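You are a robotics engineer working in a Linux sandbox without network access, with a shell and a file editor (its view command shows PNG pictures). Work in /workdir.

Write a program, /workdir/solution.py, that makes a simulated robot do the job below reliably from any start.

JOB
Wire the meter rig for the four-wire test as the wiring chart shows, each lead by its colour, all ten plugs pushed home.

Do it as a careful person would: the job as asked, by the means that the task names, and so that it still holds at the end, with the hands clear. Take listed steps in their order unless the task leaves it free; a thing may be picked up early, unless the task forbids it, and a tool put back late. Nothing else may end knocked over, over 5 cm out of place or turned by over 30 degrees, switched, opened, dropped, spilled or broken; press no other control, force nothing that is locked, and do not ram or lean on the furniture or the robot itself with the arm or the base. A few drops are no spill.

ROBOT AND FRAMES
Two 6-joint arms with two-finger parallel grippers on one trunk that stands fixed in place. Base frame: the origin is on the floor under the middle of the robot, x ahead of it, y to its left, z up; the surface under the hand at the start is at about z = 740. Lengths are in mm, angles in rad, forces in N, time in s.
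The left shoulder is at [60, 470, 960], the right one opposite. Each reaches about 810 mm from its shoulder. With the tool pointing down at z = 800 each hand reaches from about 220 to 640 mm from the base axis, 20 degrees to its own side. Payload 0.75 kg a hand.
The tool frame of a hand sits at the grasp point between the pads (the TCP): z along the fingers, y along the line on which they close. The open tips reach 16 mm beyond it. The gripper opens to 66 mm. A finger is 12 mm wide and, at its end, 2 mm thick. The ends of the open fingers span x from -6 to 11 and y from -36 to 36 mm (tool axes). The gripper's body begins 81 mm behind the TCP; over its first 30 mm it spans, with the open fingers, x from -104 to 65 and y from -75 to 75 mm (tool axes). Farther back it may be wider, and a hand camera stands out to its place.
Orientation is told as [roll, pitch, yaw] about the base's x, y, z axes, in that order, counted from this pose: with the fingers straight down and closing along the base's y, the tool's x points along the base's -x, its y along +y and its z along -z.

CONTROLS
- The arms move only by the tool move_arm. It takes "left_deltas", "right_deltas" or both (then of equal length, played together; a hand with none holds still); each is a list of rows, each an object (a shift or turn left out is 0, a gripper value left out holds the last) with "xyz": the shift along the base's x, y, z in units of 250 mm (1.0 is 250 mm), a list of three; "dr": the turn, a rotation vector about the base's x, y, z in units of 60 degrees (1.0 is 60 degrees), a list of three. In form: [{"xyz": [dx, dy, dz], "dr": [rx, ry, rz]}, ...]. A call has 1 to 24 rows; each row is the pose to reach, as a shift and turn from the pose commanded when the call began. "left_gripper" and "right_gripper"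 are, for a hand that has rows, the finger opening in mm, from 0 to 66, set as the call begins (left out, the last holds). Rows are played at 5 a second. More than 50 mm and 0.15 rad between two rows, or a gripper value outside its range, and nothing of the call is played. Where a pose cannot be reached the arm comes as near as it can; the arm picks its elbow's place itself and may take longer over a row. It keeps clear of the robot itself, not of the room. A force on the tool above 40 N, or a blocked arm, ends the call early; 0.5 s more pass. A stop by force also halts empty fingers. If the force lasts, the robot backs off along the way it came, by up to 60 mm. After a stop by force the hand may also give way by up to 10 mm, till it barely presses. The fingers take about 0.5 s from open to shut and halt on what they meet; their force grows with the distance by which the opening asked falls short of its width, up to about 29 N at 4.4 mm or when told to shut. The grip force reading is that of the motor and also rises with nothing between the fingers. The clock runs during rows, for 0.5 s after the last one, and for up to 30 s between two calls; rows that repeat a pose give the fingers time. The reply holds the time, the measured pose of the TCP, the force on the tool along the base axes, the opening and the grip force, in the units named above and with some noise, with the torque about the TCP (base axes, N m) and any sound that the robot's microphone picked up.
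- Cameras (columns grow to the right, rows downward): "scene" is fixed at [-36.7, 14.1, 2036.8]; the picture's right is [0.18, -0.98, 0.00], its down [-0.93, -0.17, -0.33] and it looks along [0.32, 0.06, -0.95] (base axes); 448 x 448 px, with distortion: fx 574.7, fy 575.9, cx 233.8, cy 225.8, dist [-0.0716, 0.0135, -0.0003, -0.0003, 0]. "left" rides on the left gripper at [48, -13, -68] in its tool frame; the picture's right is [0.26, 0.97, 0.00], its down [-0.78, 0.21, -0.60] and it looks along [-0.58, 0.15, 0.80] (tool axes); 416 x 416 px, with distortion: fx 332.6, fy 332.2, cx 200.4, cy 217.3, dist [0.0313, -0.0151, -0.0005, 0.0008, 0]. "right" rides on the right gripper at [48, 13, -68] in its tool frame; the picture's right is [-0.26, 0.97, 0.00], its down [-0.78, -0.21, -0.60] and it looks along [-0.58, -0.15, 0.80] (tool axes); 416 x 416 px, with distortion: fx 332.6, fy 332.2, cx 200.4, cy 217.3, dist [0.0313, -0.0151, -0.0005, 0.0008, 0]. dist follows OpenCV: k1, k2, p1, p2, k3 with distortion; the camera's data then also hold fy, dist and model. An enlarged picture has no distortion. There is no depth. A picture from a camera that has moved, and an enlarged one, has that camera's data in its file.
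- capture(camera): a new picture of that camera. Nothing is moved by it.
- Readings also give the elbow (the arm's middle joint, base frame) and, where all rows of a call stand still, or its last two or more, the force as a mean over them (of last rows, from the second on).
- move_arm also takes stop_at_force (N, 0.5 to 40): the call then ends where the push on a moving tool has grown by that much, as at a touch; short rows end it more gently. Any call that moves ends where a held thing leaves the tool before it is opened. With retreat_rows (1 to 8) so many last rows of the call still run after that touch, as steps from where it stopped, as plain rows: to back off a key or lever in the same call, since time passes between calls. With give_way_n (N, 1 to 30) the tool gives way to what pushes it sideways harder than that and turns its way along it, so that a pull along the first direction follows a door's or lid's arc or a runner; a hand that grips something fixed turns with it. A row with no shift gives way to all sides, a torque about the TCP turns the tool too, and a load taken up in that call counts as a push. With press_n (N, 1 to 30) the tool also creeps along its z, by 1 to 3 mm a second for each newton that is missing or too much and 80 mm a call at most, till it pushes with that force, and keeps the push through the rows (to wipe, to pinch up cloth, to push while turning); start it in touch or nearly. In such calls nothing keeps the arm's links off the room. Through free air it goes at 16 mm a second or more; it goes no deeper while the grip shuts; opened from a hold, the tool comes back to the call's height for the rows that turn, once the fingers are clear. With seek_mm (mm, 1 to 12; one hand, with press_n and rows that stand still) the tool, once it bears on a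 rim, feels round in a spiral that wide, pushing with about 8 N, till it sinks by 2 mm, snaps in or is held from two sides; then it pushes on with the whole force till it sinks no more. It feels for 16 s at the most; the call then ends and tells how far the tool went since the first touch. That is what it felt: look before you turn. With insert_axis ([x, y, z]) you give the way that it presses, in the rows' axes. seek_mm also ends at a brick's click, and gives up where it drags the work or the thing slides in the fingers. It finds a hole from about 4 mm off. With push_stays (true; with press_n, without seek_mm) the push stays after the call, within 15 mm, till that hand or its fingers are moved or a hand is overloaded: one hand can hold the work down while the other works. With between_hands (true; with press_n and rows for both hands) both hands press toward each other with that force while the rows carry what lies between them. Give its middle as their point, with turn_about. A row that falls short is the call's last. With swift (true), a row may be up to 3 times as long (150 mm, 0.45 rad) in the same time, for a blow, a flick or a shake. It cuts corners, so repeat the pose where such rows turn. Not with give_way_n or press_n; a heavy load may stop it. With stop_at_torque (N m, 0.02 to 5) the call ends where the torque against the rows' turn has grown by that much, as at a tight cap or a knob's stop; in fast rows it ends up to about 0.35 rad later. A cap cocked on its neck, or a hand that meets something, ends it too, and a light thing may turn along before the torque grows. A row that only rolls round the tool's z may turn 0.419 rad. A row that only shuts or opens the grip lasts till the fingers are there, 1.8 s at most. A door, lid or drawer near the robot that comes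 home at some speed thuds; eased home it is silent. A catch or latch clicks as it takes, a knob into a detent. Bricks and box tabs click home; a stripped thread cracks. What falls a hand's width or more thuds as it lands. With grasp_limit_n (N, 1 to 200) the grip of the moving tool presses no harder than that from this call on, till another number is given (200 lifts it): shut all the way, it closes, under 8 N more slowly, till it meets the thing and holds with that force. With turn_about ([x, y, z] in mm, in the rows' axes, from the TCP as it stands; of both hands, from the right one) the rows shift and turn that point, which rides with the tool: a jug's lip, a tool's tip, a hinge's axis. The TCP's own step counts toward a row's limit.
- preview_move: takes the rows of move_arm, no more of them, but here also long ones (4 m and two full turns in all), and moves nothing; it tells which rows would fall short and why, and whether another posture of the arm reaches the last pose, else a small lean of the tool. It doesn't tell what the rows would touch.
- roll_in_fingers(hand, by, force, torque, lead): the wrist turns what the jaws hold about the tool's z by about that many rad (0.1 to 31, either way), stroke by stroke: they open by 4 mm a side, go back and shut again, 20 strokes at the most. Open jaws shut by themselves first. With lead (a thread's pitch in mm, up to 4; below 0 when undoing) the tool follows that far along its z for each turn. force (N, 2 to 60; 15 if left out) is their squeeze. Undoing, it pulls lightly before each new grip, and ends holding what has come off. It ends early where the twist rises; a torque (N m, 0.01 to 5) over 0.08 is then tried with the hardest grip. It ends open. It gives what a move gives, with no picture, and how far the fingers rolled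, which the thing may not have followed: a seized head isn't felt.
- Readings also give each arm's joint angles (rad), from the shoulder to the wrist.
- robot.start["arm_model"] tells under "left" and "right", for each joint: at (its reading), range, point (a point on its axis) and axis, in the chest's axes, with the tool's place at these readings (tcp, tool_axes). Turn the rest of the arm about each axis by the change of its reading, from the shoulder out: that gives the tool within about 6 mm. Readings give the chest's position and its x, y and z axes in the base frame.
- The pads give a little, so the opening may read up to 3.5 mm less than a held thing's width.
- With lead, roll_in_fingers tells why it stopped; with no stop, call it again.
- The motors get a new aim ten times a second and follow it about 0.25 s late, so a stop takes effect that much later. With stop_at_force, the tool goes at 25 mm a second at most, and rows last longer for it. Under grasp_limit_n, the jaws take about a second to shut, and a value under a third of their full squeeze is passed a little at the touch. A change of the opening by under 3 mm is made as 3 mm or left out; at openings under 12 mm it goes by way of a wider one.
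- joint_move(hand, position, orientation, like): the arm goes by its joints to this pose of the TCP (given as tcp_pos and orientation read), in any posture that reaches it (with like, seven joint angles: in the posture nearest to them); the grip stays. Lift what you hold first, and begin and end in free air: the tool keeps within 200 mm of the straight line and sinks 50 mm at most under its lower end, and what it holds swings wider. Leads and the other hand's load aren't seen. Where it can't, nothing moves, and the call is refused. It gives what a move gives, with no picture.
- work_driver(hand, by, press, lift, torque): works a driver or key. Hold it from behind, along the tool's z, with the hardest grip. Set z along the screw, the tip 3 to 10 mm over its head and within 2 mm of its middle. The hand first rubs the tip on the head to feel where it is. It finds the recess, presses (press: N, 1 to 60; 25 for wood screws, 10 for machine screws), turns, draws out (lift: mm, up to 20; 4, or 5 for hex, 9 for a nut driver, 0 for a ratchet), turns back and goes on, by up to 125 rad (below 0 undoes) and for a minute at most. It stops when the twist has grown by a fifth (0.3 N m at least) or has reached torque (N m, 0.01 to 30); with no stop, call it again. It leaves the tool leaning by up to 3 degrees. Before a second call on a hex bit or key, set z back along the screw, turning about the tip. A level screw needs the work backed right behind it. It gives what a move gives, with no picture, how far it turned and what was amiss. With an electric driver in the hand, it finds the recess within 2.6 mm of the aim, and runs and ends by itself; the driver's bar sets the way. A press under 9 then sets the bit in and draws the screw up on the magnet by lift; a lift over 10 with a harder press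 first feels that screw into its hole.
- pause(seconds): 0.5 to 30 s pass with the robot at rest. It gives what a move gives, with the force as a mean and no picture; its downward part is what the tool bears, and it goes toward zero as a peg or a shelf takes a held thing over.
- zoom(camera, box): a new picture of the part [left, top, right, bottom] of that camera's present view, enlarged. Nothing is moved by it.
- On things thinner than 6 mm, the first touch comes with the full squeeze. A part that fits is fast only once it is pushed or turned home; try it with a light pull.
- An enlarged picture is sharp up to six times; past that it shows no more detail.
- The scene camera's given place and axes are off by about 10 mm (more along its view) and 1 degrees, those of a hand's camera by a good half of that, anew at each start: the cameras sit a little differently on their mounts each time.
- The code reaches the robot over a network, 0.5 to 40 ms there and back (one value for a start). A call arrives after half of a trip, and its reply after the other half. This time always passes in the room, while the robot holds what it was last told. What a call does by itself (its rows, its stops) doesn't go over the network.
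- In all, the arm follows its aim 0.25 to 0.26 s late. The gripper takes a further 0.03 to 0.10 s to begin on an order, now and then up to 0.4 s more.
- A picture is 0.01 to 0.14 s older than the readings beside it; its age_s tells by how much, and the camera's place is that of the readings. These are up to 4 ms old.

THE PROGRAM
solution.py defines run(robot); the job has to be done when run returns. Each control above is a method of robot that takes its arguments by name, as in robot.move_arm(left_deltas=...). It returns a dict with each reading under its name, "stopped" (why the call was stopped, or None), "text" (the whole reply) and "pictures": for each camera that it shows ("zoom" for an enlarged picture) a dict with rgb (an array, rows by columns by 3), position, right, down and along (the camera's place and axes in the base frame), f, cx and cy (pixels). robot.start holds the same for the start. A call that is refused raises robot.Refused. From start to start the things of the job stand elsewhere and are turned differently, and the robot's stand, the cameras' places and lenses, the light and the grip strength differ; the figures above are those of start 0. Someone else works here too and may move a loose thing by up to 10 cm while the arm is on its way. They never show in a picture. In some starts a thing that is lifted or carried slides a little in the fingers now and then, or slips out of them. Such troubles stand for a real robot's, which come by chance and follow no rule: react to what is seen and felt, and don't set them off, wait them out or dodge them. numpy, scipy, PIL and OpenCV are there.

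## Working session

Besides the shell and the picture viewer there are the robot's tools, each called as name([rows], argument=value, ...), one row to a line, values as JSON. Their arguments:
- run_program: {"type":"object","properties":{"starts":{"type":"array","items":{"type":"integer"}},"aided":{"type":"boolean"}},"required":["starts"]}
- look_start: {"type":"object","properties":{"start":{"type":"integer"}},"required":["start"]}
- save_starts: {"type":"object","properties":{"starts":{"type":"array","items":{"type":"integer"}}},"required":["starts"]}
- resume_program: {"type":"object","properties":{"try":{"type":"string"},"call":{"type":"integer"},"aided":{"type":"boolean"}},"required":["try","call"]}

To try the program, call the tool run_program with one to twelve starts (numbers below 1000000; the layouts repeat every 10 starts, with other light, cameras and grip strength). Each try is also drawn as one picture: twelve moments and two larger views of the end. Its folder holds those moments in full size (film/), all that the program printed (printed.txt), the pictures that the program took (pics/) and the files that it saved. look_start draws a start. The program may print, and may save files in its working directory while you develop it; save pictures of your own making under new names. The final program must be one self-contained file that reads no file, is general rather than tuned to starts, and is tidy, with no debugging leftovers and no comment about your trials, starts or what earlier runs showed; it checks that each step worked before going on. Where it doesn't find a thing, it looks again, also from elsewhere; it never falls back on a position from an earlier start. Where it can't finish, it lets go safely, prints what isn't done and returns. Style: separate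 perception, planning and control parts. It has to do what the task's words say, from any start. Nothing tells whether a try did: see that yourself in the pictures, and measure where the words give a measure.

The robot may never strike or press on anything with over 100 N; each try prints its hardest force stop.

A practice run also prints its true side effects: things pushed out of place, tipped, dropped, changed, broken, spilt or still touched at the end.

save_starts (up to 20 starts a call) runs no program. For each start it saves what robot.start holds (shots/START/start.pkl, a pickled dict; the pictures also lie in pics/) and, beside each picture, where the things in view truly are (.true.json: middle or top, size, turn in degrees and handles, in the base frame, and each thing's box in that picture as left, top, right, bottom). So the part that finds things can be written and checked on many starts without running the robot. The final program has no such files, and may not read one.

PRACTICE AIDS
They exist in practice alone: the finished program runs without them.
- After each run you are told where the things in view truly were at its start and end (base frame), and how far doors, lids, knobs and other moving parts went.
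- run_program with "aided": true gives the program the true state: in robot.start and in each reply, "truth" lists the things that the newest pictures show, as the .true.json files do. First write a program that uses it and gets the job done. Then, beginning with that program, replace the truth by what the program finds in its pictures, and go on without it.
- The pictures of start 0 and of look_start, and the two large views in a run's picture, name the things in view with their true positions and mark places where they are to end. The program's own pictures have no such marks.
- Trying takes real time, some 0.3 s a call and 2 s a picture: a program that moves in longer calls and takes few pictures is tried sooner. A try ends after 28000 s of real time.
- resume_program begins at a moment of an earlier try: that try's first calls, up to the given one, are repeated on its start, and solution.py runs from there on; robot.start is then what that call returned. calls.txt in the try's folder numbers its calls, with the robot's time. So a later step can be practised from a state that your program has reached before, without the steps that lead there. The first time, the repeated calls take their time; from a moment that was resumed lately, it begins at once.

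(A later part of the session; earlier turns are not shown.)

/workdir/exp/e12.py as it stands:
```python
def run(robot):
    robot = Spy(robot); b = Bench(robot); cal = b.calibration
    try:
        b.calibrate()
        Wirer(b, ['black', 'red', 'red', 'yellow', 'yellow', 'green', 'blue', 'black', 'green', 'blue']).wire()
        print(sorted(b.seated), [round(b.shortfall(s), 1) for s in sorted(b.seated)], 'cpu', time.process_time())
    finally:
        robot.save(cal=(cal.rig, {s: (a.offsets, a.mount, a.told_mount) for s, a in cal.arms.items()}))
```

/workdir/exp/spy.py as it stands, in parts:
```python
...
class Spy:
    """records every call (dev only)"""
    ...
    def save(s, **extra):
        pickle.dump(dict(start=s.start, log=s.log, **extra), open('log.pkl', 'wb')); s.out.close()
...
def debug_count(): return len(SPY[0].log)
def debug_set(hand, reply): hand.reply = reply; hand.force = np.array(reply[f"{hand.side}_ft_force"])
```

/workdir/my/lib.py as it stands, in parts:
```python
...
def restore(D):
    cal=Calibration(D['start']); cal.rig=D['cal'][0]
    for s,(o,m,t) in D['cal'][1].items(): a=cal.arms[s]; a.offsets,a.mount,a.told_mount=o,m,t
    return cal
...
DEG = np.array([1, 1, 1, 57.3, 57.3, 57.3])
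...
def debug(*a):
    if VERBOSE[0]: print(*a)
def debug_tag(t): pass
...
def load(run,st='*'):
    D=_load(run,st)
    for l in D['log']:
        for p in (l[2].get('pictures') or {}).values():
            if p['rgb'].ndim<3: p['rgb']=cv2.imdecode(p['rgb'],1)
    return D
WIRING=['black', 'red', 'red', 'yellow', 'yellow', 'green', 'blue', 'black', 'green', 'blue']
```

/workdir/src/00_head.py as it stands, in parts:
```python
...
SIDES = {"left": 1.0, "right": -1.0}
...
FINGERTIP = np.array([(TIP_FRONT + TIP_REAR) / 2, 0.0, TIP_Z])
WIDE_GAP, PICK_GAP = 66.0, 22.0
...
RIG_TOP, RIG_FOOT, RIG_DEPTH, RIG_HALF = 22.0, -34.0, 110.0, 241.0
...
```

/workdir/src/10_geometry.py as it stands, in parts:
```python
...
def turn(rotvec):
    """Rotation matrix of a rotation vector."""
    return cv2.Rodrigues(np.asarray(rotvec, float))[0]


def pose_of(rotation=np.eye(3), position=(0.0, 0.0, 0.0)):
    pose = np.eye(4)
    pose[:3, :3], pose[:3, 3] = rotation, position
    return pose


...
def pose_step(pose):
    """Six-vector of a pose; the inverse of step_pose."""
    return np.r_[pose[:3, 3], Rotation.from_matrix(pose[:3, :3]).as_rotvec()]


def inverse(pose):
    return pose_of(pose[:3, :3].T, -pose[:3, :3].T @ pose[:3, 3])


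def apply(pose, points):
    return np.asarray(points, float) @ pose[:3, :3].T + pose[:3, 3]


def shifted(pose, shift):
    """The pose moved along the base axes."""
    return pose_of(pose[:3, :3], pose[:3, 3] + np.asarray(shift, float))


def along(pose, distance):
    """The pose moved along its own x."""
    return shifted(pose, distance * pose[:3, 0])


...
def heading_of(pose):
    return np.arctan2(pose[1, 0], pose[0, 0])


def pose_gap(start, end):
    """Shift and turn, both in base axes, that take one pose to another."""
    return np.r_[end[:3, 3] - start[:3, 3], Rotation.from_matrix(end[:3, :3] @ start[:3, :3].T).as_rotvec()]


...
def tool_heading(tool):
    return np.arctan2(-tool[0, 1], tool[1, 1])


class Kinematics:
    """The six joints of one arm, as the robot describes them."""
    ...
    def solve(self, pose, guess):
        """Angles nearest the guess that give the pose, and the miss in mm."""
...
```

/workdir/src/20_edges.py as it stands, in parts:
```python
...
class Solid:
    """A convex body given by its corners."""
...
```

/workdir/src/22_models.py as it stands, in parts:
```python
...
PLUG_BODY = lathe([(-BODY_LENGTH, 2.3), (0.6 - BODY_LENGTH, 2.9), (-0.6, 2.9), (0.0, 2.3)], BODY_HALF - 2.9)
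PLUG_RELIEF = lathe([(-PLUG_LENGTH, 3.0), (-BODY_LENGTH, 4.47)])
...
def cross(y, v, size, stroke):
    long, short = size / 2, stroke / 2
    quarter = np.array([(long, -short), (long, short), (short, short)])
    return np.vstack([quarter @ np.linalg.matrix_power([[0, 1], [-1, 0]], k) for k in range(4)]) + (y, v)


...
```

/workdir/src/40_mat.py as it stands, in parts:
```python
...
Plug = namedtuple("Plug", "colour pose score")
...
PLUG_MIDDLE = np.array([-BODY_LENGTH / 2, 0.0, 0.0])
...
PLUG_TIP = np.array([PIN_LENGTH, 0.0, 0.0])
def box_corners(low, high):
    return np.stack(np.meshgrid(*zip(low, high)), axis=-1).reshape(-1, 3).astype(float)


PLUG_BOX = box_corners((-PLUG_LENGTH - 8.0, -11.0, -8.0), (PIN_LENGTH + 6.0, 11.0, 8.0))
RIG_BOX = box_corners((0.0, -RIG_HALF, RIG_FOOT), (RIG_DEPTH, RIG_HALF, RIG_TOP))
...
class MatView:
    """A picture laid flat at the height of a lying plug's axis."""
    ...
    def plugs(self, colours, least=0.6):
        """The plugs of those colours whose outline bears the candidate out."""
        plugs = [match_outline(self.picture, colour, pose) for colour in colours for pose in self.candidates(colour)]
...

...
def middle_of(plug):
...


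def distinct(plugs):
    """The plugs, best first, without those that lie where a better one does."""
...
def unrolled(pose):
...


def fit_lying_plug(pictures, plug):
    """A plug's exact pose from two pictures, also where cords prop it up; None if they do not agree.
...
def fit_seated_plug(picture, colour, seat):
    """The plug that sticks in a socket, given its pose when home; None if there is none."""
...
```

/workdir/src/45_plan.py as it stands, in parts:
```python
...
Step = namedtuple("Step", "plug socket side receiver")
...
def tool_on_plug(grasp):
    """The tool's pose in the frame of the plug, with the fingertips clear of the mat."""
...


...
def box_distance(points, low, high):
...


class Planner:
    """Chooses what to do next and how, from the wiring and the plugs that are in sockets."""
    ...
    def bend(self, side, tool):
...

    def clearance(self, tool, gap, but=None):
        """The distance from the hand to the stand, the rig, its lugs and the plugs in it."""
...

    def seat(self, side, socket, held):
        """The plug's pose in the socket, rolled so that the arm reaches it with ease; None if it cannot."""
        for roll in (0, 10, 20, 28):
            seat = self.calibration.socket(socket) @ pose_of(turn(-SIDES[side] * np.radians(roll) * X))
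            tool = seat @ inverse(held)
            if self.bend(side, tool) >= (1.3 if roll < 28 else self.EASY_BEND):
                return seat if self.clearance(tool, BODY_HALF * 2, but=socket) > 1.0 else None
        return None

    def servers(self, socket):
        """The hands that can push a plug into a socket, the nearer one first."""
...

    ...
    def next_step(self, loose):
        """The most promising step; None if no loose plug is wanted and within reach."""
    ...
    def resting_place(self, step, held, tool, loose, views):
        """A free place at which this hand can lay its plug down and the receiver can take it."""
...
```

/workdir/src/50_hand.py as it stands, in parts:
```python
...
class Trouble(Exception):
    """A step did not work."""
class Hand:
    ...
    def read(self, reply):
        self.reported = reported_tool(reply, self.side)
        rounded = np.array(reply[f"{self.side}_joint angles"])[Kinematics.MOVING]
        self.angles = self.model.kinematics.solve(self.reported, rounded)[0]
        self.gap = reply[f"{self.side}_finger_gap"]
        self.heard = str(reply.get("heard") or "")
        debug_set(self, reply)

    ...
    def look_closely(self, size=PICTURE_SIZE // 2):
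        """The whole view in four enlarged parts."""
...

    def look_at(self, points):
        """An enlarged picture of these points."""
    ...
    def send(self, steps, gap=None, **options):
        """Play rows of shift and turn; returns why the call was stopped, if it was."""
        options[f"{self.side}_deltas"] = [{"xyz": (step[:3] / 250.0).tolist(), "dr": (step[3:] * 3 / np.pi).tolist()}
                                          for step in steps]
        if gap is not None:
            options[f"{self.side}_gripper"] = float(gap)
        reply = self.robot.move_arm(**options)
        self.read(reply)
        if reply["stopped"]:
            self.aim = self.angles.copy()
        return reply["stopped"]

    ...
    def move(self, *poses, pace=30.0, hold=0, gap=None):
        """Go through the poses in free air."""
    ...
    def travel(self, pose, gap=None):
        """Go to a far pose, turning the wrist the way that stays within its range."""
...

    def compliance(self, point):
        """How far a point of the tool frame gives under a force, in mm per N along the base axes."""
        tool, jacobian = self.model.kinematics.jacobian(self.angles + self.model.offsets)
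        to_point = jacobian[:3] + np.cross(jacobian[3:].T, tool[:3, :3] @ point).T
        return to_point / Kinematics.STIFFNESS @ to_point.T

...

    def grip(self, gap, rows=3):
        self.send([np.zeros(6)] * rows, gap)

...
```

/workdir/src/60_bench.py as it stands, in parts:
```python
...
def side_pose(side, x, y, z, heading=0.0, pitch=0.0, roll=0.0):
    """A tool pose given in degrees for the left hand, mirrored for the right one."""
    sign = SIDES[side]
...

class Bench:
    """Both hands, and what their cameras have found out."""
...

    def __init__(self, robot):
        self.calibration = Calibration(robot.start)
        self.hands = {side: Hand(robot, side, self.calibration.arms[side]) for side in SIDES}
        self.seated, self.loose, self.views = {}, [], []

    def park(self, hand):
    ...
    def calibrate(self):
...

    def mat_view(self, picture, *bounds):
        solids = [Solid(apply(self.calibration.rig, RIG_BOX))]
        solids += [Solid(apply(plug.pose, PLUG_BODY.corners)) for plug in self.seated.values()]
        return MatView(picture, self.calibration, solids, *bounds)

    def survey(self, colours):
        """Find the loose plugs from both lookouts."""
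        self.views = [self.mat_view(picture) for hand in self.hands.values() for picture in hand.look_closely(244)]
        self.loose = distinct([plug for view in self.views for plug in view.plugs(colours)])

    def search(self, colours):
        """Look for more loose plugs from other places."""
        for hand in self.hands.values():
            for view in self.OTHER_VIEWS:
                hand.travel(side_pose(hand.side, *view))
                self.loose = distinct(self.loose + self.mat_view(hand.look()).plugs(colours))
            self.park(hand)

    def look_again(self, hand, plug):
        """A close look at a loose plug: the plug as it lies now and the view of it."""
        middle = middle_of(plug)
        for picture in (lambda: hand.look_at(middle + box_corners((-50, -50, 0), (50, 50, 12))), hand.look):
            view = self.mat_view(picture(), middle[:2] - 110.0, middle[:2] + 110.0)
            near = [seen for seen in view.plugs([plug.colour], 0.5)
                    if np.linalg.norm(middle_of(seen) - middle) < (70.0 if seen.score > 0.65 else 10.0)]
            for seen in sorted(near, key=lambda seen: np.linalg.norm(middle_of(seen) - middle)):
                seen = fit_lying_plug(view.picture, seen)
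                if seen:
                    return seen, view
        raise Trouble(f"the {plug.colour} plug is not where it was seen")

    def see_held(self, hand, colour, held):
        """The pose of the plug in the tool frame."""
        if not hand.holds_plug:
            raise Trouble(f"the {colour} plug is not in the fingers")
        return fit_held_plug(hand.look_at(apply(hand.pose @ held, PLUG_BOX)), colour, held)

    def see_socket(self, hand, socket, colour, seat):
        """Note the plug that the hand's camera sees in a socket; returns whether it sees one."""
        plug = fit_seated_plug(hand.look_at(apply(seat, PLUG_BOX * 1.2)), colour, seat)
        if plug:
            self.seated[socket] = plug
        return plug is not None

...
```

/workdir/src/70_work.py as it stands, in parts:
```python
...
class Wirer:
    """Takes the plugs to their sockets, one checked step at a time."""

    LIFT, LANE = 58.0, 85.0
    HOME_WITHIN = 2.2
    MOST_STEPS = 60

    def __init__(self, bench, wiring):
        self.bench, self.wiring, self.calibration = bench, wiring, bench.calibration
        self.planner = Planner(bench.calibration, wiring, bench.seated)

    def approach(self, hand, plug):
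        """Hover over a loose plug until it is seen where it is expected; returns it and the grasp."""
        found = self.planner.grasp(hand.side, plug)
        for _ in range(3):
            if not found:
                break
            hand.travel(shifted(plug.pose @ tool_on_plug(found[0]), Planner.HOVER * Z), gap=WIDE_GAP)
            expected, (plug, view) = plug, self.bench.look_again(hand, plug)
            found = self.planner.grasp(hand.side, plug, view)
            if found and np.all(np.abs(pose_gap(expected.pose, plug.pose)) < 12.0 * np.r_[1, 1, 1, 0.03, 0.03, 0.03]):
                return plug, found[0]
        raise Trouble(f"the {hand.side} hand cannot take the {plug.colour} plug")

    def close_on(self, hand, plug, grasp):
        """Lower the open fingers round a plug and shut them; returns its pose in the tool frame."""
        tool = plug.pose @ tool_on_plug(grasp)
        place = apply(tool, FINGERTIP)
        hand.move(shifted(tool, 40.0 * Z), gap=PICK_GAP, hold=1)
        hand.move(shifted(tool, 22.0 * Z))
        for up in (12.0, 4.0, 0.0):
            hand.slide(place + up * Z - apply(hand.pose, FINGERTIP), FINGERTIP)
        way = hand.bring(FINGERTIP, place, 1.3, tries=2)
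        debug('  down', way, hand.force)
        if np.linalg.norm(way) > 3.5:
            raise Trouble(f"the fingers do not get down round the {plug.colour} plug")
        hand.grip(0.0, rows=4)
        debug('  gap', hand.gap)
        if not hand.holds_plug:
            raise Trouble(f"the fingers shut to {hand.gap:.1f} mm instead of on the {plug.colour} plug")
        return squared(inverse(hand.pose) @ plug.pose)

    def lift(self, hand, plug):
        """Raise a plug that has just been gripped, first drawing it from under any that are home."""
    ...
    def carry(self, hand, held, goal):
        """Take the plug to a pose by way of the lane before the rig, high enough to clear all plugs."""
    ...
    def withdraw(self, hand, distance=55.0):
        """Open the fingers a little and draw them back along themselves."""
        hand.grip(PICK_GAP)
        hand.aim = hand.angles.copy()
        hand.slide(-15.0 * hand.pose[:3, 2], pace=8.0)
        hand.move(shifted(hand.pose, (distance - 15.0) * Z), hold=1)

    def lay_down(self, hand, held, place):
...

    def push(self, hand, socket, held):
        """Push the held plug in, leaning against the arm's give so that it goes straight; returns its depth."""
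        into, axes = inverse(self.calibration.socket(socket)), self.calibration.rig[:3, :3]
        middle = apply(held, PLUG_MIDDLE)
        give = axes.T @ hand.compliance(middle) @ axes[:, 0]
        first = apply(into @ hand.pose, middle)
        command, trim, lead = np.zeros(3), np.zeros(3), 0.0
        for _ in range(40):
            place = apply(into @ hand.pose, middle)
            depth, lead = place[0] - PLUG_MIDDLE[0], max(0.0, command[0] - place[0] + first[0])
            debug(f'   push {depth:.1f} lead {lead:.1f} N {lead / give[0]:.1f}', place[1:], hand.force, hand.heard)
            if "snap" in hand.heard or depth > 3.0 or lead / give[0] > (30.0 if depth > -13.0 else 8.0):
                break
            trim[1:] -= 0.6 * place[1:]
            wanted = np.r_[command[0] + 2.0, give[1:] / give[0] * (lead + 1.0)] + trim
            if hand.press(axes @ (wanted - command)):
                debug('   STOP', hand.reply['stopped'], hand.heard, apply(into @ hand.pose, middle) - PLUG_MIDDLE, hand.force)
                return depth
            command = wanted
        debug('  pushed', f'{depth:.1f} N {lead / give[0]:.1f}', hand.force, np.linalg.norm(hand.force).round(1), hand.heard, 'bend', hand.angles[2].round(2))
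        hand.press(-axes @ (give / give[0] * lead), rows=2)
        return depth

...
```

```bash
cd /workdir && cat > my/ed.py <<'P'
def sub(path, old, new, count=1):
    s=open(path).read(); assert old in s, (path, old[:60]); open(path,'w').write(s.replace(old,new,count))
def between(path, a, b, new):
    s=open(path).read(); i=s.index(a); j=s.index(b,i+1) if b else len(s); open(path,'w').write(s[:i]+new+s[j:])
P
python3 - <<'P'
exec(open('/workdir/my/ed.py').read())
H='src/50_hand.py'
sub(H,'''        self.heard = str(reply.get("heard") or "")
''','''        self.force = np.array(reply[f"{self.side}_ft_force"])
        self.heard = str(reply.get("heard") or "")
''')
between(H,'    def compliance','    def grip','''    def point_jacobian(self, point):
        """How a point of the tool frame shifts and turns with each joint."""
        tool, jacobian = self.model.kinematics.jacobian(self.angles + self.model.offsets)
        return np.vstack([jacobian[:3] + np.cross(jacobian[3:].T, tool[:3, :3] @ point).T, jacobian[3:]])

    def compliance(self, point):
        """How far a point of the tool frame shifts and turns for each newton along the base axes."""
        jacobian = self.point_jacobian(point)
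        return jacobian / Kinematics.STIFFNESS @ jacobian[:3].T

    def slide(self, shift, point=(0.0, 0.0, 0.0), pace=10.0, hold=0, gap=None):
        """Shift a point of the tool frame in free air. Rows that do not turn are played more exactly."""
        jacobian = self.point_jacobian(point)
        to_joints, to_point = np.linalg.inv(jacobian)[:, :3], jacobian[:3]
        start, command = self.aim - self.angles, np.array(shift, float)
        for _ in range(60):
            slack = np.clip(start + to_joints @ command, -self.LAG, self.LAG)
            command += 0.7 * (shift - to_point @ (start + to_joints @ command - slack))
        count = min(int(np.linalg.norm(shift) / pace) + 1, self.ROWS - hold)
        shares = np.r_[np.arange(1, count + 1) / count, np.ones(hold)]
        stopped = self.send([np.r_[command - (1.0 - share) * np.asarray(shift), np.zeros(3)] for share in shares], gap)
        if stopped:
            raise Trouble(f"the {self.side} arm was stopped: {stopped}")
        self.aim = self.angles + slack

    def press(self, step, point, rows=1):
        """Shift and turn the command about a point of the tool frame while the hand is in touch with something."""
        step = np.r_[step[:3] - np.cross(step[3:], self.pose[:3, :3] @ point), step[3:]]
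        command = self.model.tool(self.aim)
        aim = self.model.solve(pose_of(turn(step[3:]) @ command[:3, :3], command[:3, 3] + step[:3]), self.aim)[0]
        stopped = self.send([step * (row + 1) / rows for row in range(rows)])
        if not stopped:
            self.aim = aim
        return stopped

    def relax(self):
        """Take the pose that the hand is in as its command."""
        self.aim = self.angles.copy()

''')
sub(H,'''        if reply["stopped"]:
            self.aim = self.angles.copy()''','''        if reply["stopped"]:
            self.relax()''')
sub('exp/spy.py','; hand.force = np.array(reply[f"{hand.side}_ft_force"])','')

B='src/60_bench.py'
between(B,'    def mat_view','    def see_held','''    def mat_view(self, picture, *bounds):
        solids = [Solid(apply(self.calibration.rig, RIG_BOX))]
        solids += [Solid(apply(plug.pose, np.vstack([PLUG_BODY.corners, PLUG_RELIEF.corners])))
                   for plug in self.seated.values()]
        return MatView(picture, self.calibration, solids, *bounds)

    def possible(self, plugs):
        """The plugs without those that would lie inside the rig."""
        into = inverse(self.calibration.rig)
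        return [plug for plug in plugs
                if box_distance(apply(into @ plug.pose, 0.5 * PLUG_TIP), RIG_BOX.min(0), RIG_BOX.max(0)) > -3.0]

    def survey(self, colours):
        """Find the loose plugs from both lookouts."""
        self.views = [self.mat_view(picture) for hand in self.hands.values() for picture in hand.look_closely(244)]
        self.loose = self.possible(distinct([plug for view in self.views for plug in view.plugs(colours)]))

    def search(self, colours):
        """Look for more loose plugs from other places."""
        for hand in self.hands.values():
            for view in self.OTHER_VIEWS:
                hand.travel(side_pose(hand.side, *view))
                self.loose = self.possible(distinct(self.loose + self.mat_view(hand.look()).plugs(colours)))
            self.park(hand)

    def look_again(self, hand, plug):
        """A close look at a loose plug: the plug as it seems to lie now and the view of it."""
        middle = middle_of(plug)
        for picture in (lambda: hand.look_at(middle + box_corners((-50, -50, 0), (50, 50, 12))), hand.look):
            view = self.mat_view(picture(), middle[:2] - 150.0, middle[:2] + 150.0)
            near = [seen for seen in self.possible(view.plugs([plug.colour], 0.5))
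                    if np.linalg.norm(middle_of(seen) - middle) < (70.0 if seen.score > 0.65 else 15.0)]
            if near:
                return min(near, key=lambda seen: np.linalg.norm(middle_of(seen) - middle)), view
        raise Trouble(f"the {plug.colour} plug is not where it was seen")

''')
between(B,'    def see_socket',None,'''    def see_socket(self, hand, socket, colour):
        """Note the plug that the hand's camera sees in a socket; returns whether it sees one."""
        seat = self.calibration.socket(socket)
        plug = fit_seated_plug(hand.look_at(apply(seat, PLUG_BOX * 1.2)), colour, seat)
        if plug:
            self.seated[socket] = plug
        return plug is not None

    def inspect(self, wiring):
        """Look at every socket that should hold a plug, from a second place if need be."""
        for hand in self.hands.values():
            sign = SIDES[hand.side]
            own = [socket for socket in self.seated if sign * self.calibration.socket(socket)[1, 3] > 0]
            for socket in sorted(own, key=lambda socket: sign * socket):
                seat = self.calibration.socket(socket)
                for view in self.SOCKET_VIEWS:
                    hand.travel(seat @ side_pose(hand.side, *view), gap=WIDE_GAP)
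                    if self.see_socket(hand, socket, wiring[socket]):
                        break
                else:
                    del self.seated[socket]
            self.park(hand)

    def is_home(self, socket):
        plug = self.seated.get(socket)
        return bool(plug) and apply(inverse(self.calibration.socket(socket)), plug.pose[:3, 3])[0] > -self.HOME_WITHIN
''')
sub(B,'''
    def __init__(self, robot):''','''    SOCKET_VIEWS = ((-45, 10, 60, 0, 12, 10), (-70, 30, 65, -15, 15, 10), (-35, 0, 75, 10, 10, 20))
    HOME_WITHIN = 2.2

    def __init__(self, robot):''')

PL='src/45_plan.py'
sub(PL,'''    def seat(self''','''    def hover(self, side, tool, back, aside):
        """A pose over a grasp from which the camera shows the whole plug."""
        ahead = turn(tool_heading(tool) * Z)[:, 0]
        across = np.cross(Z, ahead) * SIDES[side]
        for up, share in product(self.HOVER + np.array([-8.0, 10.0, 30.0]), (1.0, 0.5, 0.0)):
            pose = shifted(tool, up * Z + share * (aside * across - back * ahead))
            if self.bend(side, pose) >= self.LEAST_BEND and self.clearance(pose, WIDE_GAP) > 12.0:
                return pose
        return shifted(tool, self.HOVER * Z)

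    def seat(self''')

W='src/70_work.py'
between(W,'    LIFT, LANE','    def close_on','''    LIFT, LANE = 58.0, 85.0
    HOVERS = ((55.0, 40.0), (30.0, -5.0), (60.0, -30.0), (30.0, 25.0))
    AIMS = ((0.0, 0.0), (0.0, 0.0), (0.0, -1.5), (0.0, 1.5), (1.5, 0.0), (-1.5, 0.0))
    ENTERED, HARDEST_PUSH, HIGHEST_READING = -11.0, 26.0, 35.0
    MOST_STEPS = 60

    def __init__(self, bench, wiring):
        self.bench, self.wiring, self.calibration = bench, wiring, bench.calibration
        self.planner = Planner(bench.calibration, wiring, bench.seated)

    def grasp(self, hand, plug, view=None):
        found = self.planner.grasp(hand.side, plug, view)
        if not found:
            raise Trouble(f"the {hand.side} hand cannot take the {plug.colour} plug")
        return found[0]

    def approach(self, hand, plug):
        """Hover over a loose plug until two pictures agree on how it lies; returns it and the grasp."""
        pictures, tool = [], plug.pose @ tool_on_plug(self.grasp(hand, plug))
        for back, aside in self.HOVERS:
            hand.travel(self.planner.hover(hand.side, tool, back, aside), gap=WIDE_GAP)
            plug, view = self.bench.look_again(hand, plug)
            pictures.append(view.picture)
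            exact = fit_lying_plug(pictures[-2:], plug) if len(pictures) > 1 else None
            if exact:
                return exact, self.grasp(hand, exact, view)
            found = self.planner.grasp(hand.side, plug)
            tool = plug.pose @ tool_on_plug(found[0]) if found else tool
        raise Trouble(f"the pictures do not agree on how the {plug.colour} plug lies")

''')
sub(W,'''        hand.move(shifted(tool, 40.0 * Z), gap=PICK_GAP, hold=1)''','''        hand.move(shifted(tool, 60.0 * Z), shifted(tool, 40.0 * Z), gap=PICK_GAP, hold=1)''')
sub(W,'''        hand.aim = hand.angles.copy()
        hand.slide(-15.0''','''        hand.relax()
        hand.slide(-15.0''')
between(W,'    def push(',None,'''    def push(self, hand, seat, held):
        """Push the held plug in, leading the arm by its give so that it goes straight; returns whether it snapped home."""
        axes = np.kron(np.eye(2), self.calibration.rig[:3, :3])
        middle = apply(held, PLUG_MIDDLE)
        give = axes.T @ hand.compliance(middle) @ axes[:3, 0]
        home, centre = seat @ pose_of(position=PLUG_MIDDLE), held @ pose_of(position=PLUG_MIDDLE)
        command, trim, course, first, sways = np.zeros(6), np.zeros(6), None, None, 0
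        for _ in range(45):
            miss = axes.T @ pose_gap(home, hand.pose @ centre)
            first = miss[0] if first is None else first
            depth, force = miss[0], max(0.0, command[0] - miss[0] + first) / give[0]
            debug(f'   push {depth:.1f} N {force:.1f}', miss[1:] * DEG[1:], hand.force, hand.heard)
            if "snap" in hand.heard or depth > 3.0 or sways > 7 or (depth < self.ENTERED - 2.0 and force > 9.0):
                break
            if course is None and depth > self.ENTERED:
                course = miss * (0, 1, 1, 0, 0, 0)
            trim -= 0.5 * (miss if course is None else miss - course) * (0, 1, 1, 1, 1, 1)
            advance = 2.0 if course is None else max(2.0, 1.4 * give[0])
            wanted = give * (force + 0.5 * advance / give[0]) + trim
            if force > self.HARDEST_PUSH or np.linalg.norm(hand.force) > self.HIGHEST_READING:
                sways, advance = sways + 1, 0.0
                wanted[4:] += 0.025 * np.array([np.cos(2.0 * sways), np.sin(2.0 * sways)])
            wanted[0] = command[0] + advance
            if np.linalg.norm(wanted[3:] - command[3:]) < 0.006:
                wanted[3:] = command[3:]
            if hand.press(axes @ (wanted - command), middle):
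                debug('   STOP', hand.heard, hand.force)
                force = 0.0
                break
            command = wanted
        snapped = "snap" in hand.heard
        debug('  pushed', f'{depth:.1f} N {force:.1f}', hand.force, np.linalg.norm(hand.force).round(1), hand.heard, 'bend', hand.angles[2].round(2), 'sways', sways)
        hand.press(-axes @ give * force, middle, rows=2)
        return snapped or "snap" in hand.heard or depth > 1.5

    def leave_in(self, hand, socket):
        """Let go of a plug that has snapped in, and see how it sits."""
        colour = self.wiring[socket]
        self.bench.seated[socket] = Plug(colour, self.calibration.socket(socket), 0.0)
        self.withdraw(hand)
        self.bench.see_socket(hand, socket, colour)

    def pull_out(self, hand, seat, held):
        """Draw the held plug straight back, clear of the socket."""
        tip, axis = apply(held, PLUG_TIP), seat[:3, 0]
        if apply(inverse(seat) @ hand.pose, tip)[0] > 3.0:
            hand.press(-9.0 * hand.compliance(tip) @ axis, tip, rows=4)
        hand.slide(apply(seat, -28.0 * X) - apply(hand.pose, tip), tip, pace=6.0)

    def insert(self, hand, held, seat):
        """Line the pin up with the socket and push the plug in; returns whether it went home."""
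        hand.move(along(seat, -36.0) @ inverse(held))
        tip = apply(held, PLUG_TIP)
        for out in (13.0, 7.0, 2.0):
            hand.slide(apply(seat, -out * X) - apply(hand.pose, tip), tip)
        debug('  tip', apply(inverse(seat) @ hand.pose, tip))
        if self.push(hand, seat, held):
            return True
        self.pull_out(hand, seat, held)
        return False

    def plug_in(self, hand, socket, held):
        """Carry the held plug to its socket and push it home; returns None then, else how it is held."""
        colour = self.wiring[socket]
        for aim in (None, *self.AIMS):
            seen = self.bench.see_held(hand, colour, held)
            seat = None if seen is None else self.planner.seat(hand.side, socket, seen)
            held = held if seen is None else seen
            if seat is None:
                break
            if aim is None:
                self.carry(hand, held, along(seat, -46.0))
            elif self.insert(hand, held, shifted(seat, self.calibration.rig[:3, 1:3] @ aim)):
                return self.leave_in(hand, socket)
        return held

    def take_step(self, step):
        hand, colour = self.bench.hands[step.side], step.plug.colour
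        plug, grasp = self.approach(hand, step.plug)
        debug('  grasp', np.degrees(grasp[:2]), float(grasp[2]), grasp[3], pose_step(plug.pose) * DEG)
        held = self.close_on(hand, plug, grasp)
        self.lift(hand, plug)
        if step.socket is None:
            seen = self.bench.see_held(hand, colour, held)
            held = held if seen is None else seen
        else:
            held = self.plug_in(hand, step.socket, held)
            if held is None:
                return
        place = self.planner.resting_place(step, held, hand.pose, self.bench.loose, self.bench.views)
        if place is None:
            raise Trouble(f"there is no place to lay the {colour} plug down")
        debug('  lay', pose_step(place) * DEG)
        self.lay_down(hand, held, place)
        if step.socket is not None:
            raise Trouble(f"the {colour} plug did not go into its socket")

    def push_again(self, step):
        """Take hold of a plug that stands out of its socket and push it home, or else draw it out."""
        hand, seat = self.bench.hands[step.side], self.calibration.socket(step.socket)
        del self.bench.seated[step.socket]
        plug = step.plug._replace(pose=unrolled(step.plug.pose))
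        grasp = self.grasp(hand, plug)
        hand.travel(shifted(plug.pose @ tool_on_plug(grasp), Planner.HOVER * Z))
        held = self.close_on(hand, plug, grasp)
        if self.push(hand, seat, held):
            return self.leave_in(hand, step.socket)
        self.pull_out(hand, seat, held)
        if self.plug_in(hand, step.socket, held) is not None:
            raise Trouble(f"the {plug.colour} plug did not go home")

    def let_go(self, hand):
        """Put down on the mat whatever is still held, and raise the hand."""
        hand.relax()
        if hand.holds_plug:
            ahead, _, up = apply(inverse(self.calibration.rig) @ hand.pose, FINGERTIP)
            if up > RIG_FOOT + 14.0:
                hand.slide(min(0.0, -self.LANE - ahead) * self.calibration.rig[:3, 0])
                hand.slide((RIG_FOOT + 10.0 - up) * Z)
        self.withdraw(hand, Planner.HOVER)

    def open_sockets(self):
        return [socket for socket in range(len(self.wiring)) if not self.bench.is_home(socket)]

    def choose(self):
        """The next step and the method that takes it; None if there is none."""
        for socket in self.open_sockets():
            if socket in self.bench.seated:
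                side = self.planner.servers(socket)[0]
                return self.push_again, Step(self.bench.seated[socket], socket, side, side)
        colours = {self.wiring[socket] for socket in self.open_sockets()}
        for look in (self.bench.survey, self.bench.search):
            debug_tag(look.__name__)
            look(colours)
            debug('loose', *(f'{p.colour[:3]}({middle_of(p)[0]:.0f},{middle_of(p)[1]:.0f},{np.degrees(heading_of(p.pose)):.0f};{p.score:.2f})' for p in self.bench.loose))
            step = self.planner.next_step(self.bench.loose)
            if step:
                return self.take_step, step
        return None

    def wire(self):
        for _ in range(self.MOST_STEPS):
            if not self.open_sockets():
                debug_tag('inspect')
                self.bench.inspect(self.wiring)
            choice = self.open_sockets() and self.choose()
            if not choice:
                return
            take, step = choice
            debug('STEP', take.__name__, step.plug.colour, middle_of(step.plug)[:2].round(), step[1:])
            debug_tag('step')
            hand = self.bench.hands[step.side]
            self.planner.last_colour = step.plug.colour
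            try:
                take(step)
            except Trouble as trouble:
                debug('TROUBLE', trouble)
                self.planner.setbacks[step.plug.colour] += 1
                self.let_go(hand)
            self.bench.park(hand)
''')
open('exp/e12.py','w').write('''def run(robot):
    robot = Spy(robot); b = Bench(robot); cal = b.calibration
    try:
        b.calibrate()
        w = Wirer(b, ['black', 'red', 'red', 'yellow', 'yellow', 'green', 'blue', 'black', 'green', 'blue']); w.wire()
        print('open', w.open_sockets(), 'setbacks', dict(w.planner.setbacks), 'cpu', round(time.process_time()))
    finally:
        robot.save(cal=(cal.rig, {s: (a.offsets, a.mount, a.told_mount) for s, a in cal.arms.items()}))
''')
P
./build.sh exp/spy.py exp/e12.py
cat > my/t_reach.py <<'P'
exec(open('my/lib.py').read())
D=pickle.load(open('runs/015_start0/log.pkl','rb')); cal=restore(D); pl=Planner(cal,WIRING,{k:Plug(WIRING[k],cal.socket(k),1) for k in range(10)})
for k in range(10):
    side='left' if cal.socket(k)[1,3]>0 else 'right'
    print(k,side,[(round(pl.bend(side,cal.socket(k)@side_pose(side,*v)),2),round(pl.clearance(cal.socket(k)@side_pose(side,*v),66))) for v in Bench.SOCKET_VIEWS])
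P
python3 my/t_reach.py | sed 's/np.float64//g'
```

```text
1689 solution.py
0 left [((1.89), 43), ((2.04), 59), ((1.89), 44)]
1 left [((1.81), 31), ((1.97), 42), ((1.82), 41)]
2 left [((1.66), 34), ((1.83), 40), ((1.67), 44)]
3 left [((1.53), 31), ((1.72), 42), ((1.56), 41)]
4 left [((1.29), 34), ((1.52), 40), ((1.33), 44)]
5 left [((1.09), 31), ((1.35), 42), ((1.14), 41)]
6 right [((1.04), 31), ((1.32), 42), ((1.1), 41)]
7 right [((1.25), 34), ((1.49), 40), ((1.29), 44)]
8 right [((1.5), 31), ((1.69), 42), ((1.52), 41)]
9 right [((1.62), 43), ((1.8), 59), ((1.64), 44)]
```

run_program(starts=[1,3,4], aided=true)

```text
start 1: the program ran to its end; ended at 918 s after 978 calls; force stops 2, the hardest at 40 N; side effects: none; picture: runs/016_start1/film.png
truly, at the start (base frame, mm): black patch lead middle [334.0, 277.0, 742.0]; black plug middle [459.0, 277.0, 746.0], turned -105.0 degrees; black plug middle [443.0, 215.0, 746.0], turned -105.0 degrees; red patch lead middle [301.0, 11.0, 744.0]; red plug middle [430.0, -5.0, 746.0], turned -110.0 degrees; red plug middle [399.0, -61.0, 746.0], turned -112.0 degrees; yellow patch lead middle [334.0, -150.0, 742.0]; yellow plug middle [459.0, -162.0, 746.0], turned -110.0 degrees; yellow plug middle [436.0, -222.0, 746.0], turned -110.0 degrees; green patch lead middle [359.0, 362.0, 742.0]; green plug middle [479.0, 400.0, 746.0], turned -87.0 degrees; green plug middle [482.0, 336.0, 746.0], turned -87.0 degrees; blue patch lead middle [295.0, 38.0, 744.0]; blue plug middle [381.0, 127.0, 746.0], turned -57.0 degrees; blue plug middle [415.0, 76.0, 746.0], turned -61.0 degrees; steel bridge middle [355.0, -435.0, 745.0], turned -86.0 degrees
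truly, at the end (base frame, mm): black patch lead middle [425.0, 152.0, 765.0]; black plug middle [502.0, -9.0, 774.0], turned 90.0 degrees; black plug middle [502.0, 315.0, 774.0], turned 90.0 degrees; red patch lead middle [390.0, 255.0, 755.0]; red plug middle [502.0, 213.0, 774.0], turned -90.0 degrees; red plug middle [501.0, 275.0, 774.0], turned -90.0 degrees; yellow patch lead middle [392.0, 159.0, 754.0]; yellow plug middle [502.0, 111.0, 774.0], turned -90.0 degrees; yellow plug middle [502.0, 173.0, 774.0], turned -90.0 degrees; green patch lead middle [407.0, 0.0, 763.0]; green plug middle [502.0, -71.0, 774.0], turned -90.0 degrees; green plug middle [501.0, 71.0, 774.0], turned -90.0 degrees; blue patch lead middle [401.0, -24.0, 763.0]; blue plug middle [502.0, -111.0, 774.0], turned -90.0 degrees; blue plug middle [502.0, 31.0, 774.0], turned -90.0 degrees; steel bridge middle [355.0, -435.0, 745.0], turned -86.0 degrees
open [0] setbacks {'red': 1, 'black': 5} cpu 96

start 3: the program ran to its end; ended at 861 s after 924 calls; force stops 0; side effects: none; picture: runs/016_start3/film.png
truly, at the start (base frame, mm): black patch lead middle [357.0, 236.0, 742.0]; black plug middle [477.0, 199.0, 746.0], turned -122.0 degrees; black plug middle [443.0, 145.0, 746.0], turned -122.0 degrees; red patch lead middle [311.0, -39.0, 743.0]; red plug middle [435.0, -48.0, 746.0], turned -106.0 degrees; red plug middle [417.0, -110.0, 746.0], turned -109.0 degrees; yellow patch lead middle [287.0, -130.0, 742.0]; yellow plug middle [409.0, -158.0, 746.0], turned -118.0 degrees; yellow plug middle [379.0, -215.0, 746.0], turned -118.0 degrees; green patch lead middle [432.0, 350.0, 742.0]; green plug middle [552.0, 388.0, 746.0], turned -87.0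 degrees; green plug middle [555.0, 325.0, 746.0], turned -87.0 degrees; blue patch lead middle [311.0, 8.0, 744.0]; blue plug middle [412.0, 65.0, 746.0], turned -81.0 degrees; blue plug middle [445.0, 9.0, 746.0], turned -79.0 degrees
truly, at the end (base frame, mm): black patch lead middle [459.0, 103.0, 763.0]; black plug middle [502.0, -59.0, 774.0], turned -90.0 degrees; black plug middle [502.0, 265.0, 774.0], turned -89.0 degrees; red patch lead middle [410.0, 133.0, 762.0]; red plug middle [502.0, 163.0, 774.0], turned -90.0 degrees; yellow patch lead middle [441.0, 26.0, 767.0]; yellow plug middle [502.0, 61.0, 774.0], turned -90.0 degrees; yellow plug middle [502.0, 123.0, 774.0], turned -90.0 degrees; green patch lead middle [410.0, -69.0, 757.0]; green plug middle [502.0, -121.0, 774.0], turned -90.0 degrees; green plug middle [502.0, 21.0, 774.0], turned -90.0 degrees; blue patch lead middle [458.0, -45.0, 757.0]; blue plug middle [502.0, -161.0, 774.0], turned -90.0 degrees; blue plug middle [502.0, -19.0, 774.0], turned 90.0 degrees; steel bridge middle [355.0, -485.0, 745.0], turned -86.0 degrees; black bearing cap middle [389.0, -567.0, 762.0], turned -90.0 degrees
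open [0] setbacks {} cpu 70

start 4: the program ran to its end; ended at 1679 s after 1614 calls; force stops 2, the hardest at 40 N; side effects: none; picture: runs/016_start4/film.png
truly, at the start (base frame, mm): black patch lead middle [286.0, 156.0, 742.0]; black plug middle [400.0, 178.0, 746.0], turned -94.0 degrees; black plug middle [412.0, 136.0, 746.0], turned -94.0 degrees; red patch lead middle [287.0, -59.0, 742.0]; red plug middle [403.0, -12.0, 746.0], turned -83.0 degrees; red plug middle [411.0, -76.0, 746.0], turned -83.0 degrees; yellow patch lead middle [382.0, -253.0, 742.0]; yellow plug middle [488.0, -185.0, 746.0], turned -72.0 degrees; yellow plug middle [508.0, -246.0, 746.0], turned -72.0 degrees; green patch lead middle [351.0, 254.0, 742.0]; green plug middle [467.0, 300.0, 746.0], turned -81.0 degrees; green plug middle [476.0, 237.0, 746.0], turned -88.0 degrees; blue patch lead middle [361.0, 30.0, 742.0]; blue plug middle [481.0, 67.0, 746.0], turned -88.0 degrees; blue plug middle [483.0, 3.0, 746.0], turned -88.0 degrees; steel bridge middle [355.0, -485.0, 745.0], turned -86.0 degrees
truly, at the end (base frame, mm): black patch lead middle [416.0, 70.0, 752.0]; black plug middle [502.0, -59.0, 774.0], turned 90.0 degrees; black plug middle [502.0, 89.0, 746.0], turned 25.0 degrees; red patch lead middle [410.0, 144.0, 759.0]; red plug middle [502.0, 163.0, 774.0], turned -90.0 degrees; red plug middle [502.0, 225.0, 774.0], turned -89.0 degrees; yellow patch lead middle [404.0, 123.0, 763.0]; yellow plug middle [502.0, 61.0, 774.0], turned 90.0 degrees; yellow plug middle [502.0, 123.0, 774.0], turned -90.0 degrees; green patch lead middle [354.0, 79.0, 758.0]; green plug middle [338.0, -19.0, 747.0], turned 48.0 degrees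; green plug middle [502.0, 21.0, 774.0], turned -90.0 degrees; blue patch lead middle [419.0, 7.0, 760.0]; blue plug middle [452.0, -123.0, 747.0], turned -135.0 degrees; blue plug middle [502.0, -19.0, 774.0], turned -90.0 degrees; steel bridge middle [355.0, -485.0, 745.0], turned -86.0 degrees
open [0, 8, 9] setbacks {'blue': 17, 'black': 8, 'yellow': 4, 'green': 19} cpu 245
```

```bash
cd /workdir; for s in 1 3; do echo == $s; grep -E 'STEP|TROUBLE|STOP|pushed|seated' runs/016_start$s/dbg.txt | sed 's/  */ /g; s/take_step//' | cut -c1-130; done
```

```text
== 1
[124] STEP  blue [416. 66.] (6, 'left', 'left')
[162] pushed 0.0 N 16.1 [-22.4 8.5 1.1] 24.0 snap bend 1.24 sways 0
[167] seated blue 229 0.99 0.95 [ 0.05 -0.31 -0.83 -31.77 0.74 -1.04]
[176] STEP  blue [383. 121.] (9, 'right', 'right')
[218] pushed 1.8 N 19.6 [-21.9 -8.5 2.8] 23.7 snap bend 1.49 sways 0
[223] seated blue 122 0.64 0.67 [ 0.08 -0.1 0.38 -22.44 -2.82 0.26]
[232] STEP  red [430. -8.] (2, 'left', 'left')
[243] TROUBLE the fingers do not get down round the red plug
[255] STEP  red [422. -12.] (2, 'left', 'left')
[293] pushed 1.2 N 13.0 [-20.5 9.6 0. ] 22.6 snap bend 1.65 sways 0
[298] seated red 178 0.91 0.65 [ 0.86 -0.02 -1.07 1.39 1.43 0.14]
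[307] STEP  yellow [ 457. -167.] (None, 'right', 'left')
[335] STEP  yellow [366. 50.] (4, 'left', 'left')
[371] pushed -0.0 N 11.4 [-11.7 1.1 2.5] 12.0 snap bend 1.34 sways 0
[376] seated yellow 232 1.0 0.89 [ 0.1 -0.38 -0.7 -10.09 -1.47 0.12]
[385] STEP  yellow [ 420. -195.] (None, 'right', 'left')
[413] STEP  yellow [347. 56.] (3, 'left', 'left')
[453] pushed 1.1 N 16.6 [-23.9 8.5 -1. ] 25.4 snap bend 1.48 sways 0
[458] seated yellow 231 1.0 0.88 [ 0.85 -0.32 -0.77 -0.54 -0.82 -0.19]
[467] STEP  black [459. 272.] (None, 'left', 'right')
[495] STEP  black [407. -13.] (7, 'right', 'right')
[536] STOP [-4.4 -5.2 4.5]
[536] pushed -2.3 N 0.0 [-4.4 -5.2 4.5] 8.2 bend 1.25 sways 0
[571] STOP [-2.7 -2.7 2.4]
[571] pushed -2.1 N 0.0 [-2.7 -2.7 2.4] 4.5 bend 1.19 sways 1
[603] pushed 1.2 N 13.7 [-24.8 -10.7 3.6] 27.2 snap bend 1.13 sways 0
[608] seated black 72 0.31 0.64 [ 2.46 -0.24 -0.52 16.81 3.32 3.1 ]
[617] STEP  green [486. 329.] (5, 'left', 'left')
[656] pushed -0.2 N 16.4 [-13.5 0.4 -0.5] 13.5 snap bend 1.32 sways 0
[661] seated green 231 1.0 0.95 [ -0.27 -0.18 -0.61 -21.84 -0.97 -1.2 ]
[670] STEP  green [456. 358.] (None, 'left', 'right')
[699] STEP  green [337. -66.] (8, 'right', 'right')
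[736] pushed 0.1 N 14.1 [-20.7 -10.1 0.6] 23.0 snap bend 1.33 sways 0
[741] seated green 184 0.8 0.87 [ 0.14 -0.32 -0.43 -4. -2.21 -0.75]
[750] STEP  black [435. 194.] (0, 'left', 'left')
[755] TROUBLE the black plug is not where it was seen
[767] STEP  black [435. 194.] (0, 'left', 'left')
[772] TROUBLE the black plug is not where it was seen
[784] STEP  black [435. 195.] (0, 'left', 'left')
[789] TROUBLE the black plug is not where it was seen
[801] STEP  black [434. 194.] (0, 'left', 'left')
[806] TROUBLE the black plug is not where it was seen
[818] STEP  black [434. 194.] (0, 'left', 'left')
[823] TROUBLE the black plug is not where it was seen
[835] STEP  red [397. -65.] (1, 'left', 'left')
[870] pushed 0.4 N 14.5 [-18.7 3.3 0.2] 19.0 snap bend 1.79 sways 0
[875] seated red 194 0.9 0.7 [-0.16 -0.22 -0.83 1.9 1.77 0.51]
[884] STEP  black [439. 243.] (0, 'left', 'left')
[920] pushed -0.4 N 12.4 [-21.7 4.2 3.1] 22.3 snap bend 1.77 sways 0
[925] seated black 162 0.7 0.54 [ 1.09 -0.47 -1.62 -0.15 -2.47 0.22]
[928] seated black 50 0.22 0.42 [-11.93 -0.98 0.51 -18. 2.95 2.97]
[930] seated black 61 0.27 0.36 [ -8.79 -1.65 0.41 -35.86 -0.54 0.22]
[932] seated black 45 0.19 0.44 [ -5.35 -0.87 -0.11 -10.52 2.98 3.23]
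[934] seated red 212 0.92 0.78 [-0.36 -0.26 -0.2 0.55 0.78 0.15]
[936] seated red 212 0.92 0.83 [ 0.09 -0.11 -0.38 0.18 1.94 -0.11]
[938] seated yellow 229 1.0 0.91 [ 0.52 -0.1 -0.31 -0.45 0.22 0.04]
[940] seated yellow 231 1.0 0.92 [ 0.12 -0.06 -0.41 -9.24 -0.45 -0.19]
[942] seated green 232 1.0 0.96 [ -0.4 -0.23 -0.12 -21.07 -0.01 -0.16]
[944] seated blue 229 1.0 0.97 [ -0.36 -0.38 -0.33 -31.58 0.21 0.11]
[947] seated blue 216 0.97 0.92 [ 0.31 0.33 -0.65 7.53 0.74 -0.67]
[949] seated green 226 0.98 0.88 [-0.43 0. -0.35 13.89 1.02 -0.22]
[951] seated black 162 0.72 0.63 [ -1.1 -0.32 -0.04 -22.38 2.5 0.14]
== 3
[124] STEP  blue [446. 10.] (6, 'right', 'right')
[165] pushed 1.1 N 15.3 [-22.8 -11.5 3.6] 25.8 snap bend 1.37 sways 0
[170] seated blue 225 0.99 0.93 [ 0.35 -0.22 -0.41 -56.73 -0.02 1.44]
[179] STEP  blue [415. 71.] (9, 'right', 'right')
[217] pushed 0.5 N 13.0 [-18.9 -8. 2.3] 20.7 snap bend 1.6 sways 0
[222] seated blue 198 0.94 0.7 [-0.55 0.06 -0.56 -2.72 1.74 -0.24]
[231] STEP  black [444. 148.] (0, 'left', 'left')
[271] pushed 1.4 N 18.7 [-23. 3.3 1.8] 23.3 snap bend 1.71 sways 0
[276] seated black 65 0.28 0.46 [ -2.75 -0.91 -0.23 -11.09 3.54 0.92]
[285] STEP  black [466. 209.] (None, 'left', 'right')
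[312] STEP  black [340. 32.] (7, 'right', 'right')
[350] pushed 1.4 N 13.1 [-25.5 -13.2 2.7] 28.8 snap bend 1.33 sways 0
[355] seated black 142 0.61 0.55 [ 0.07 0.14 -0.48 15. 2.91 -0.21]
[364] STEP  red [437. -45.] (2, 'left', 'left')
[406] pushed 0.3 N 13.7 [-17. 6.8 2.3] 18.5 snap bend 1.52 sways 0
[411] seated red 226 0.98 0.86 [ 0.84 -0.11 -1.11 -0.5 0.06 0.14]
[420] STEP  red [414. -98.] (1, 'left', 'left')
[458] pushed 0.8 N 14.6 [-19.4 5. 1.4] 20.1 snap bend 1.81 sways 0
[463] seated red 189 0.96 0.68 [ 0.14 0.2 -0.85 1.8 2.41 0.39]
[472] STEP  yellow [ 411. -156.] (None, 'right', 'left')
[499] STEP  yellow [340. -26.] (4, 'left', 'left')
[532] pushed -13.1 N 9.7 [-16.5 8. -1.1] 18.4 bend 1.46 sways 0
[564] pushed 3.3 N 18.1 [-26.5 11.5 -0.3] 28.9 snap bend 1.31 sways 1
[569] seated yellow 227 0.99 0.88 [ 0.25 -0.16 -0.68 -20.7 1.22 -0.71]
[578] STEP  yellow [ 379. -203.] (None, 'right', 'left')
[606] STEP  yellow [364. -26.] (3, 'left', 'left')
[646] pushed 0.9 N 18.2 [-25.3 8.1 0. ] 26.6 snap bend 1.41 sways 0
[651] seated yellow 231 1.0 0.9 [ 0.08 0.01 -0.22 -10.16 1.34 0.07]
[660] STEP  green [555. 327.] (5, 'left', 'left')
[703] pushed 1.7 N 20.1 [-28.5 10.8 2.3] 30.6 snap bend 1.36 sways 0
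[708] seated green 229 0.99 0.94 [ 0.12 0.02 -0.57 -33.37 1.93 -1.06]
[717] STEP  green [498. 323.] (None, 'left', 'right')
[745] STEP  green [340. 54.] (8, 'right', 'right')
[783] pushed 1.1 N 15.2 [-23.4 -8.4 2. ] 24.9 snap bend 1.38 sways 0
[788] seated green 222 0.95 0.92 [ 0.35 0.23 -0.39 8.89 1.62 -0.14]
[791] seated black 100 0.43 0.31 [ -3.34 -0.86 -0.75 -14.7 -3.55 0.86]
[793] seated black 40 0.17 0.26 [ -6.08 0.12 -0.36 -26.32 -3.66 3.83]
[795] seated black 52 0.23 0.38 [ -7.04 -0.58 0.16 -16.01 2.94 3.22]
[797] seated red 182 0.79 0.83 [ -0.62 -0.32 -0.14 -10.6 2.98 -0.28]
[799] seated red 204 0.89 0.81 [-0.11 -0.1 -0.3 -0.85 2.49 -0.29]
[801] seated yellow 229 1.0 0.92 [ 0.15 0.02 -0.26 -9.33 1.27 0.09]
[803] seated yellow 226 0.99 0.94 [ 0.09 0.08 0.12 -20.09 1.89 -0.55]
[805] seated green 229 1.0 0.96 [ 0.66 -0.08 -0.11 -31.67 0.53 0. ]
[808] seated blue 229 1.0 0.94 [ 0.15 0.24 -0.67 1.48 -0.15 -0.47]
[810] seated green 223 0.98 0.92 [ 0.52 0.08 -0.19 7.59 1.59 -0.08]
[812] seated black 134 0.59 0.44 [-0.96 -0.1 0.16 -7.58 2.99 -0.36]
[814] seated blue 0 0.0 0.01 [-5.97 0.48 -0.3 0. -2.86 -4.58]
[816] seated blue 0 0.0 0.01 [-10.95 0.88 0.55 -28.63 3.95 -3.77]
[818] seated blue 0 0.0 0.01 [ -4.99 0.2 -0.25 -28.64 -2.23 -2.96]
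[827] STEP  blue [407. 188.] (None, 'left', 'right')
[854] STEP  blue [367. 83.] (6, 'right', 'right')
[892] pushed 0.3 N 14.6 [-19.4 -9.9 2.5] 21.9 snap bend 1.36 sways 0
[897] seated blue 217 0.96 0.8 [ 0.17 -0.19 -0.42 -61.95 1.07 1.05]
```

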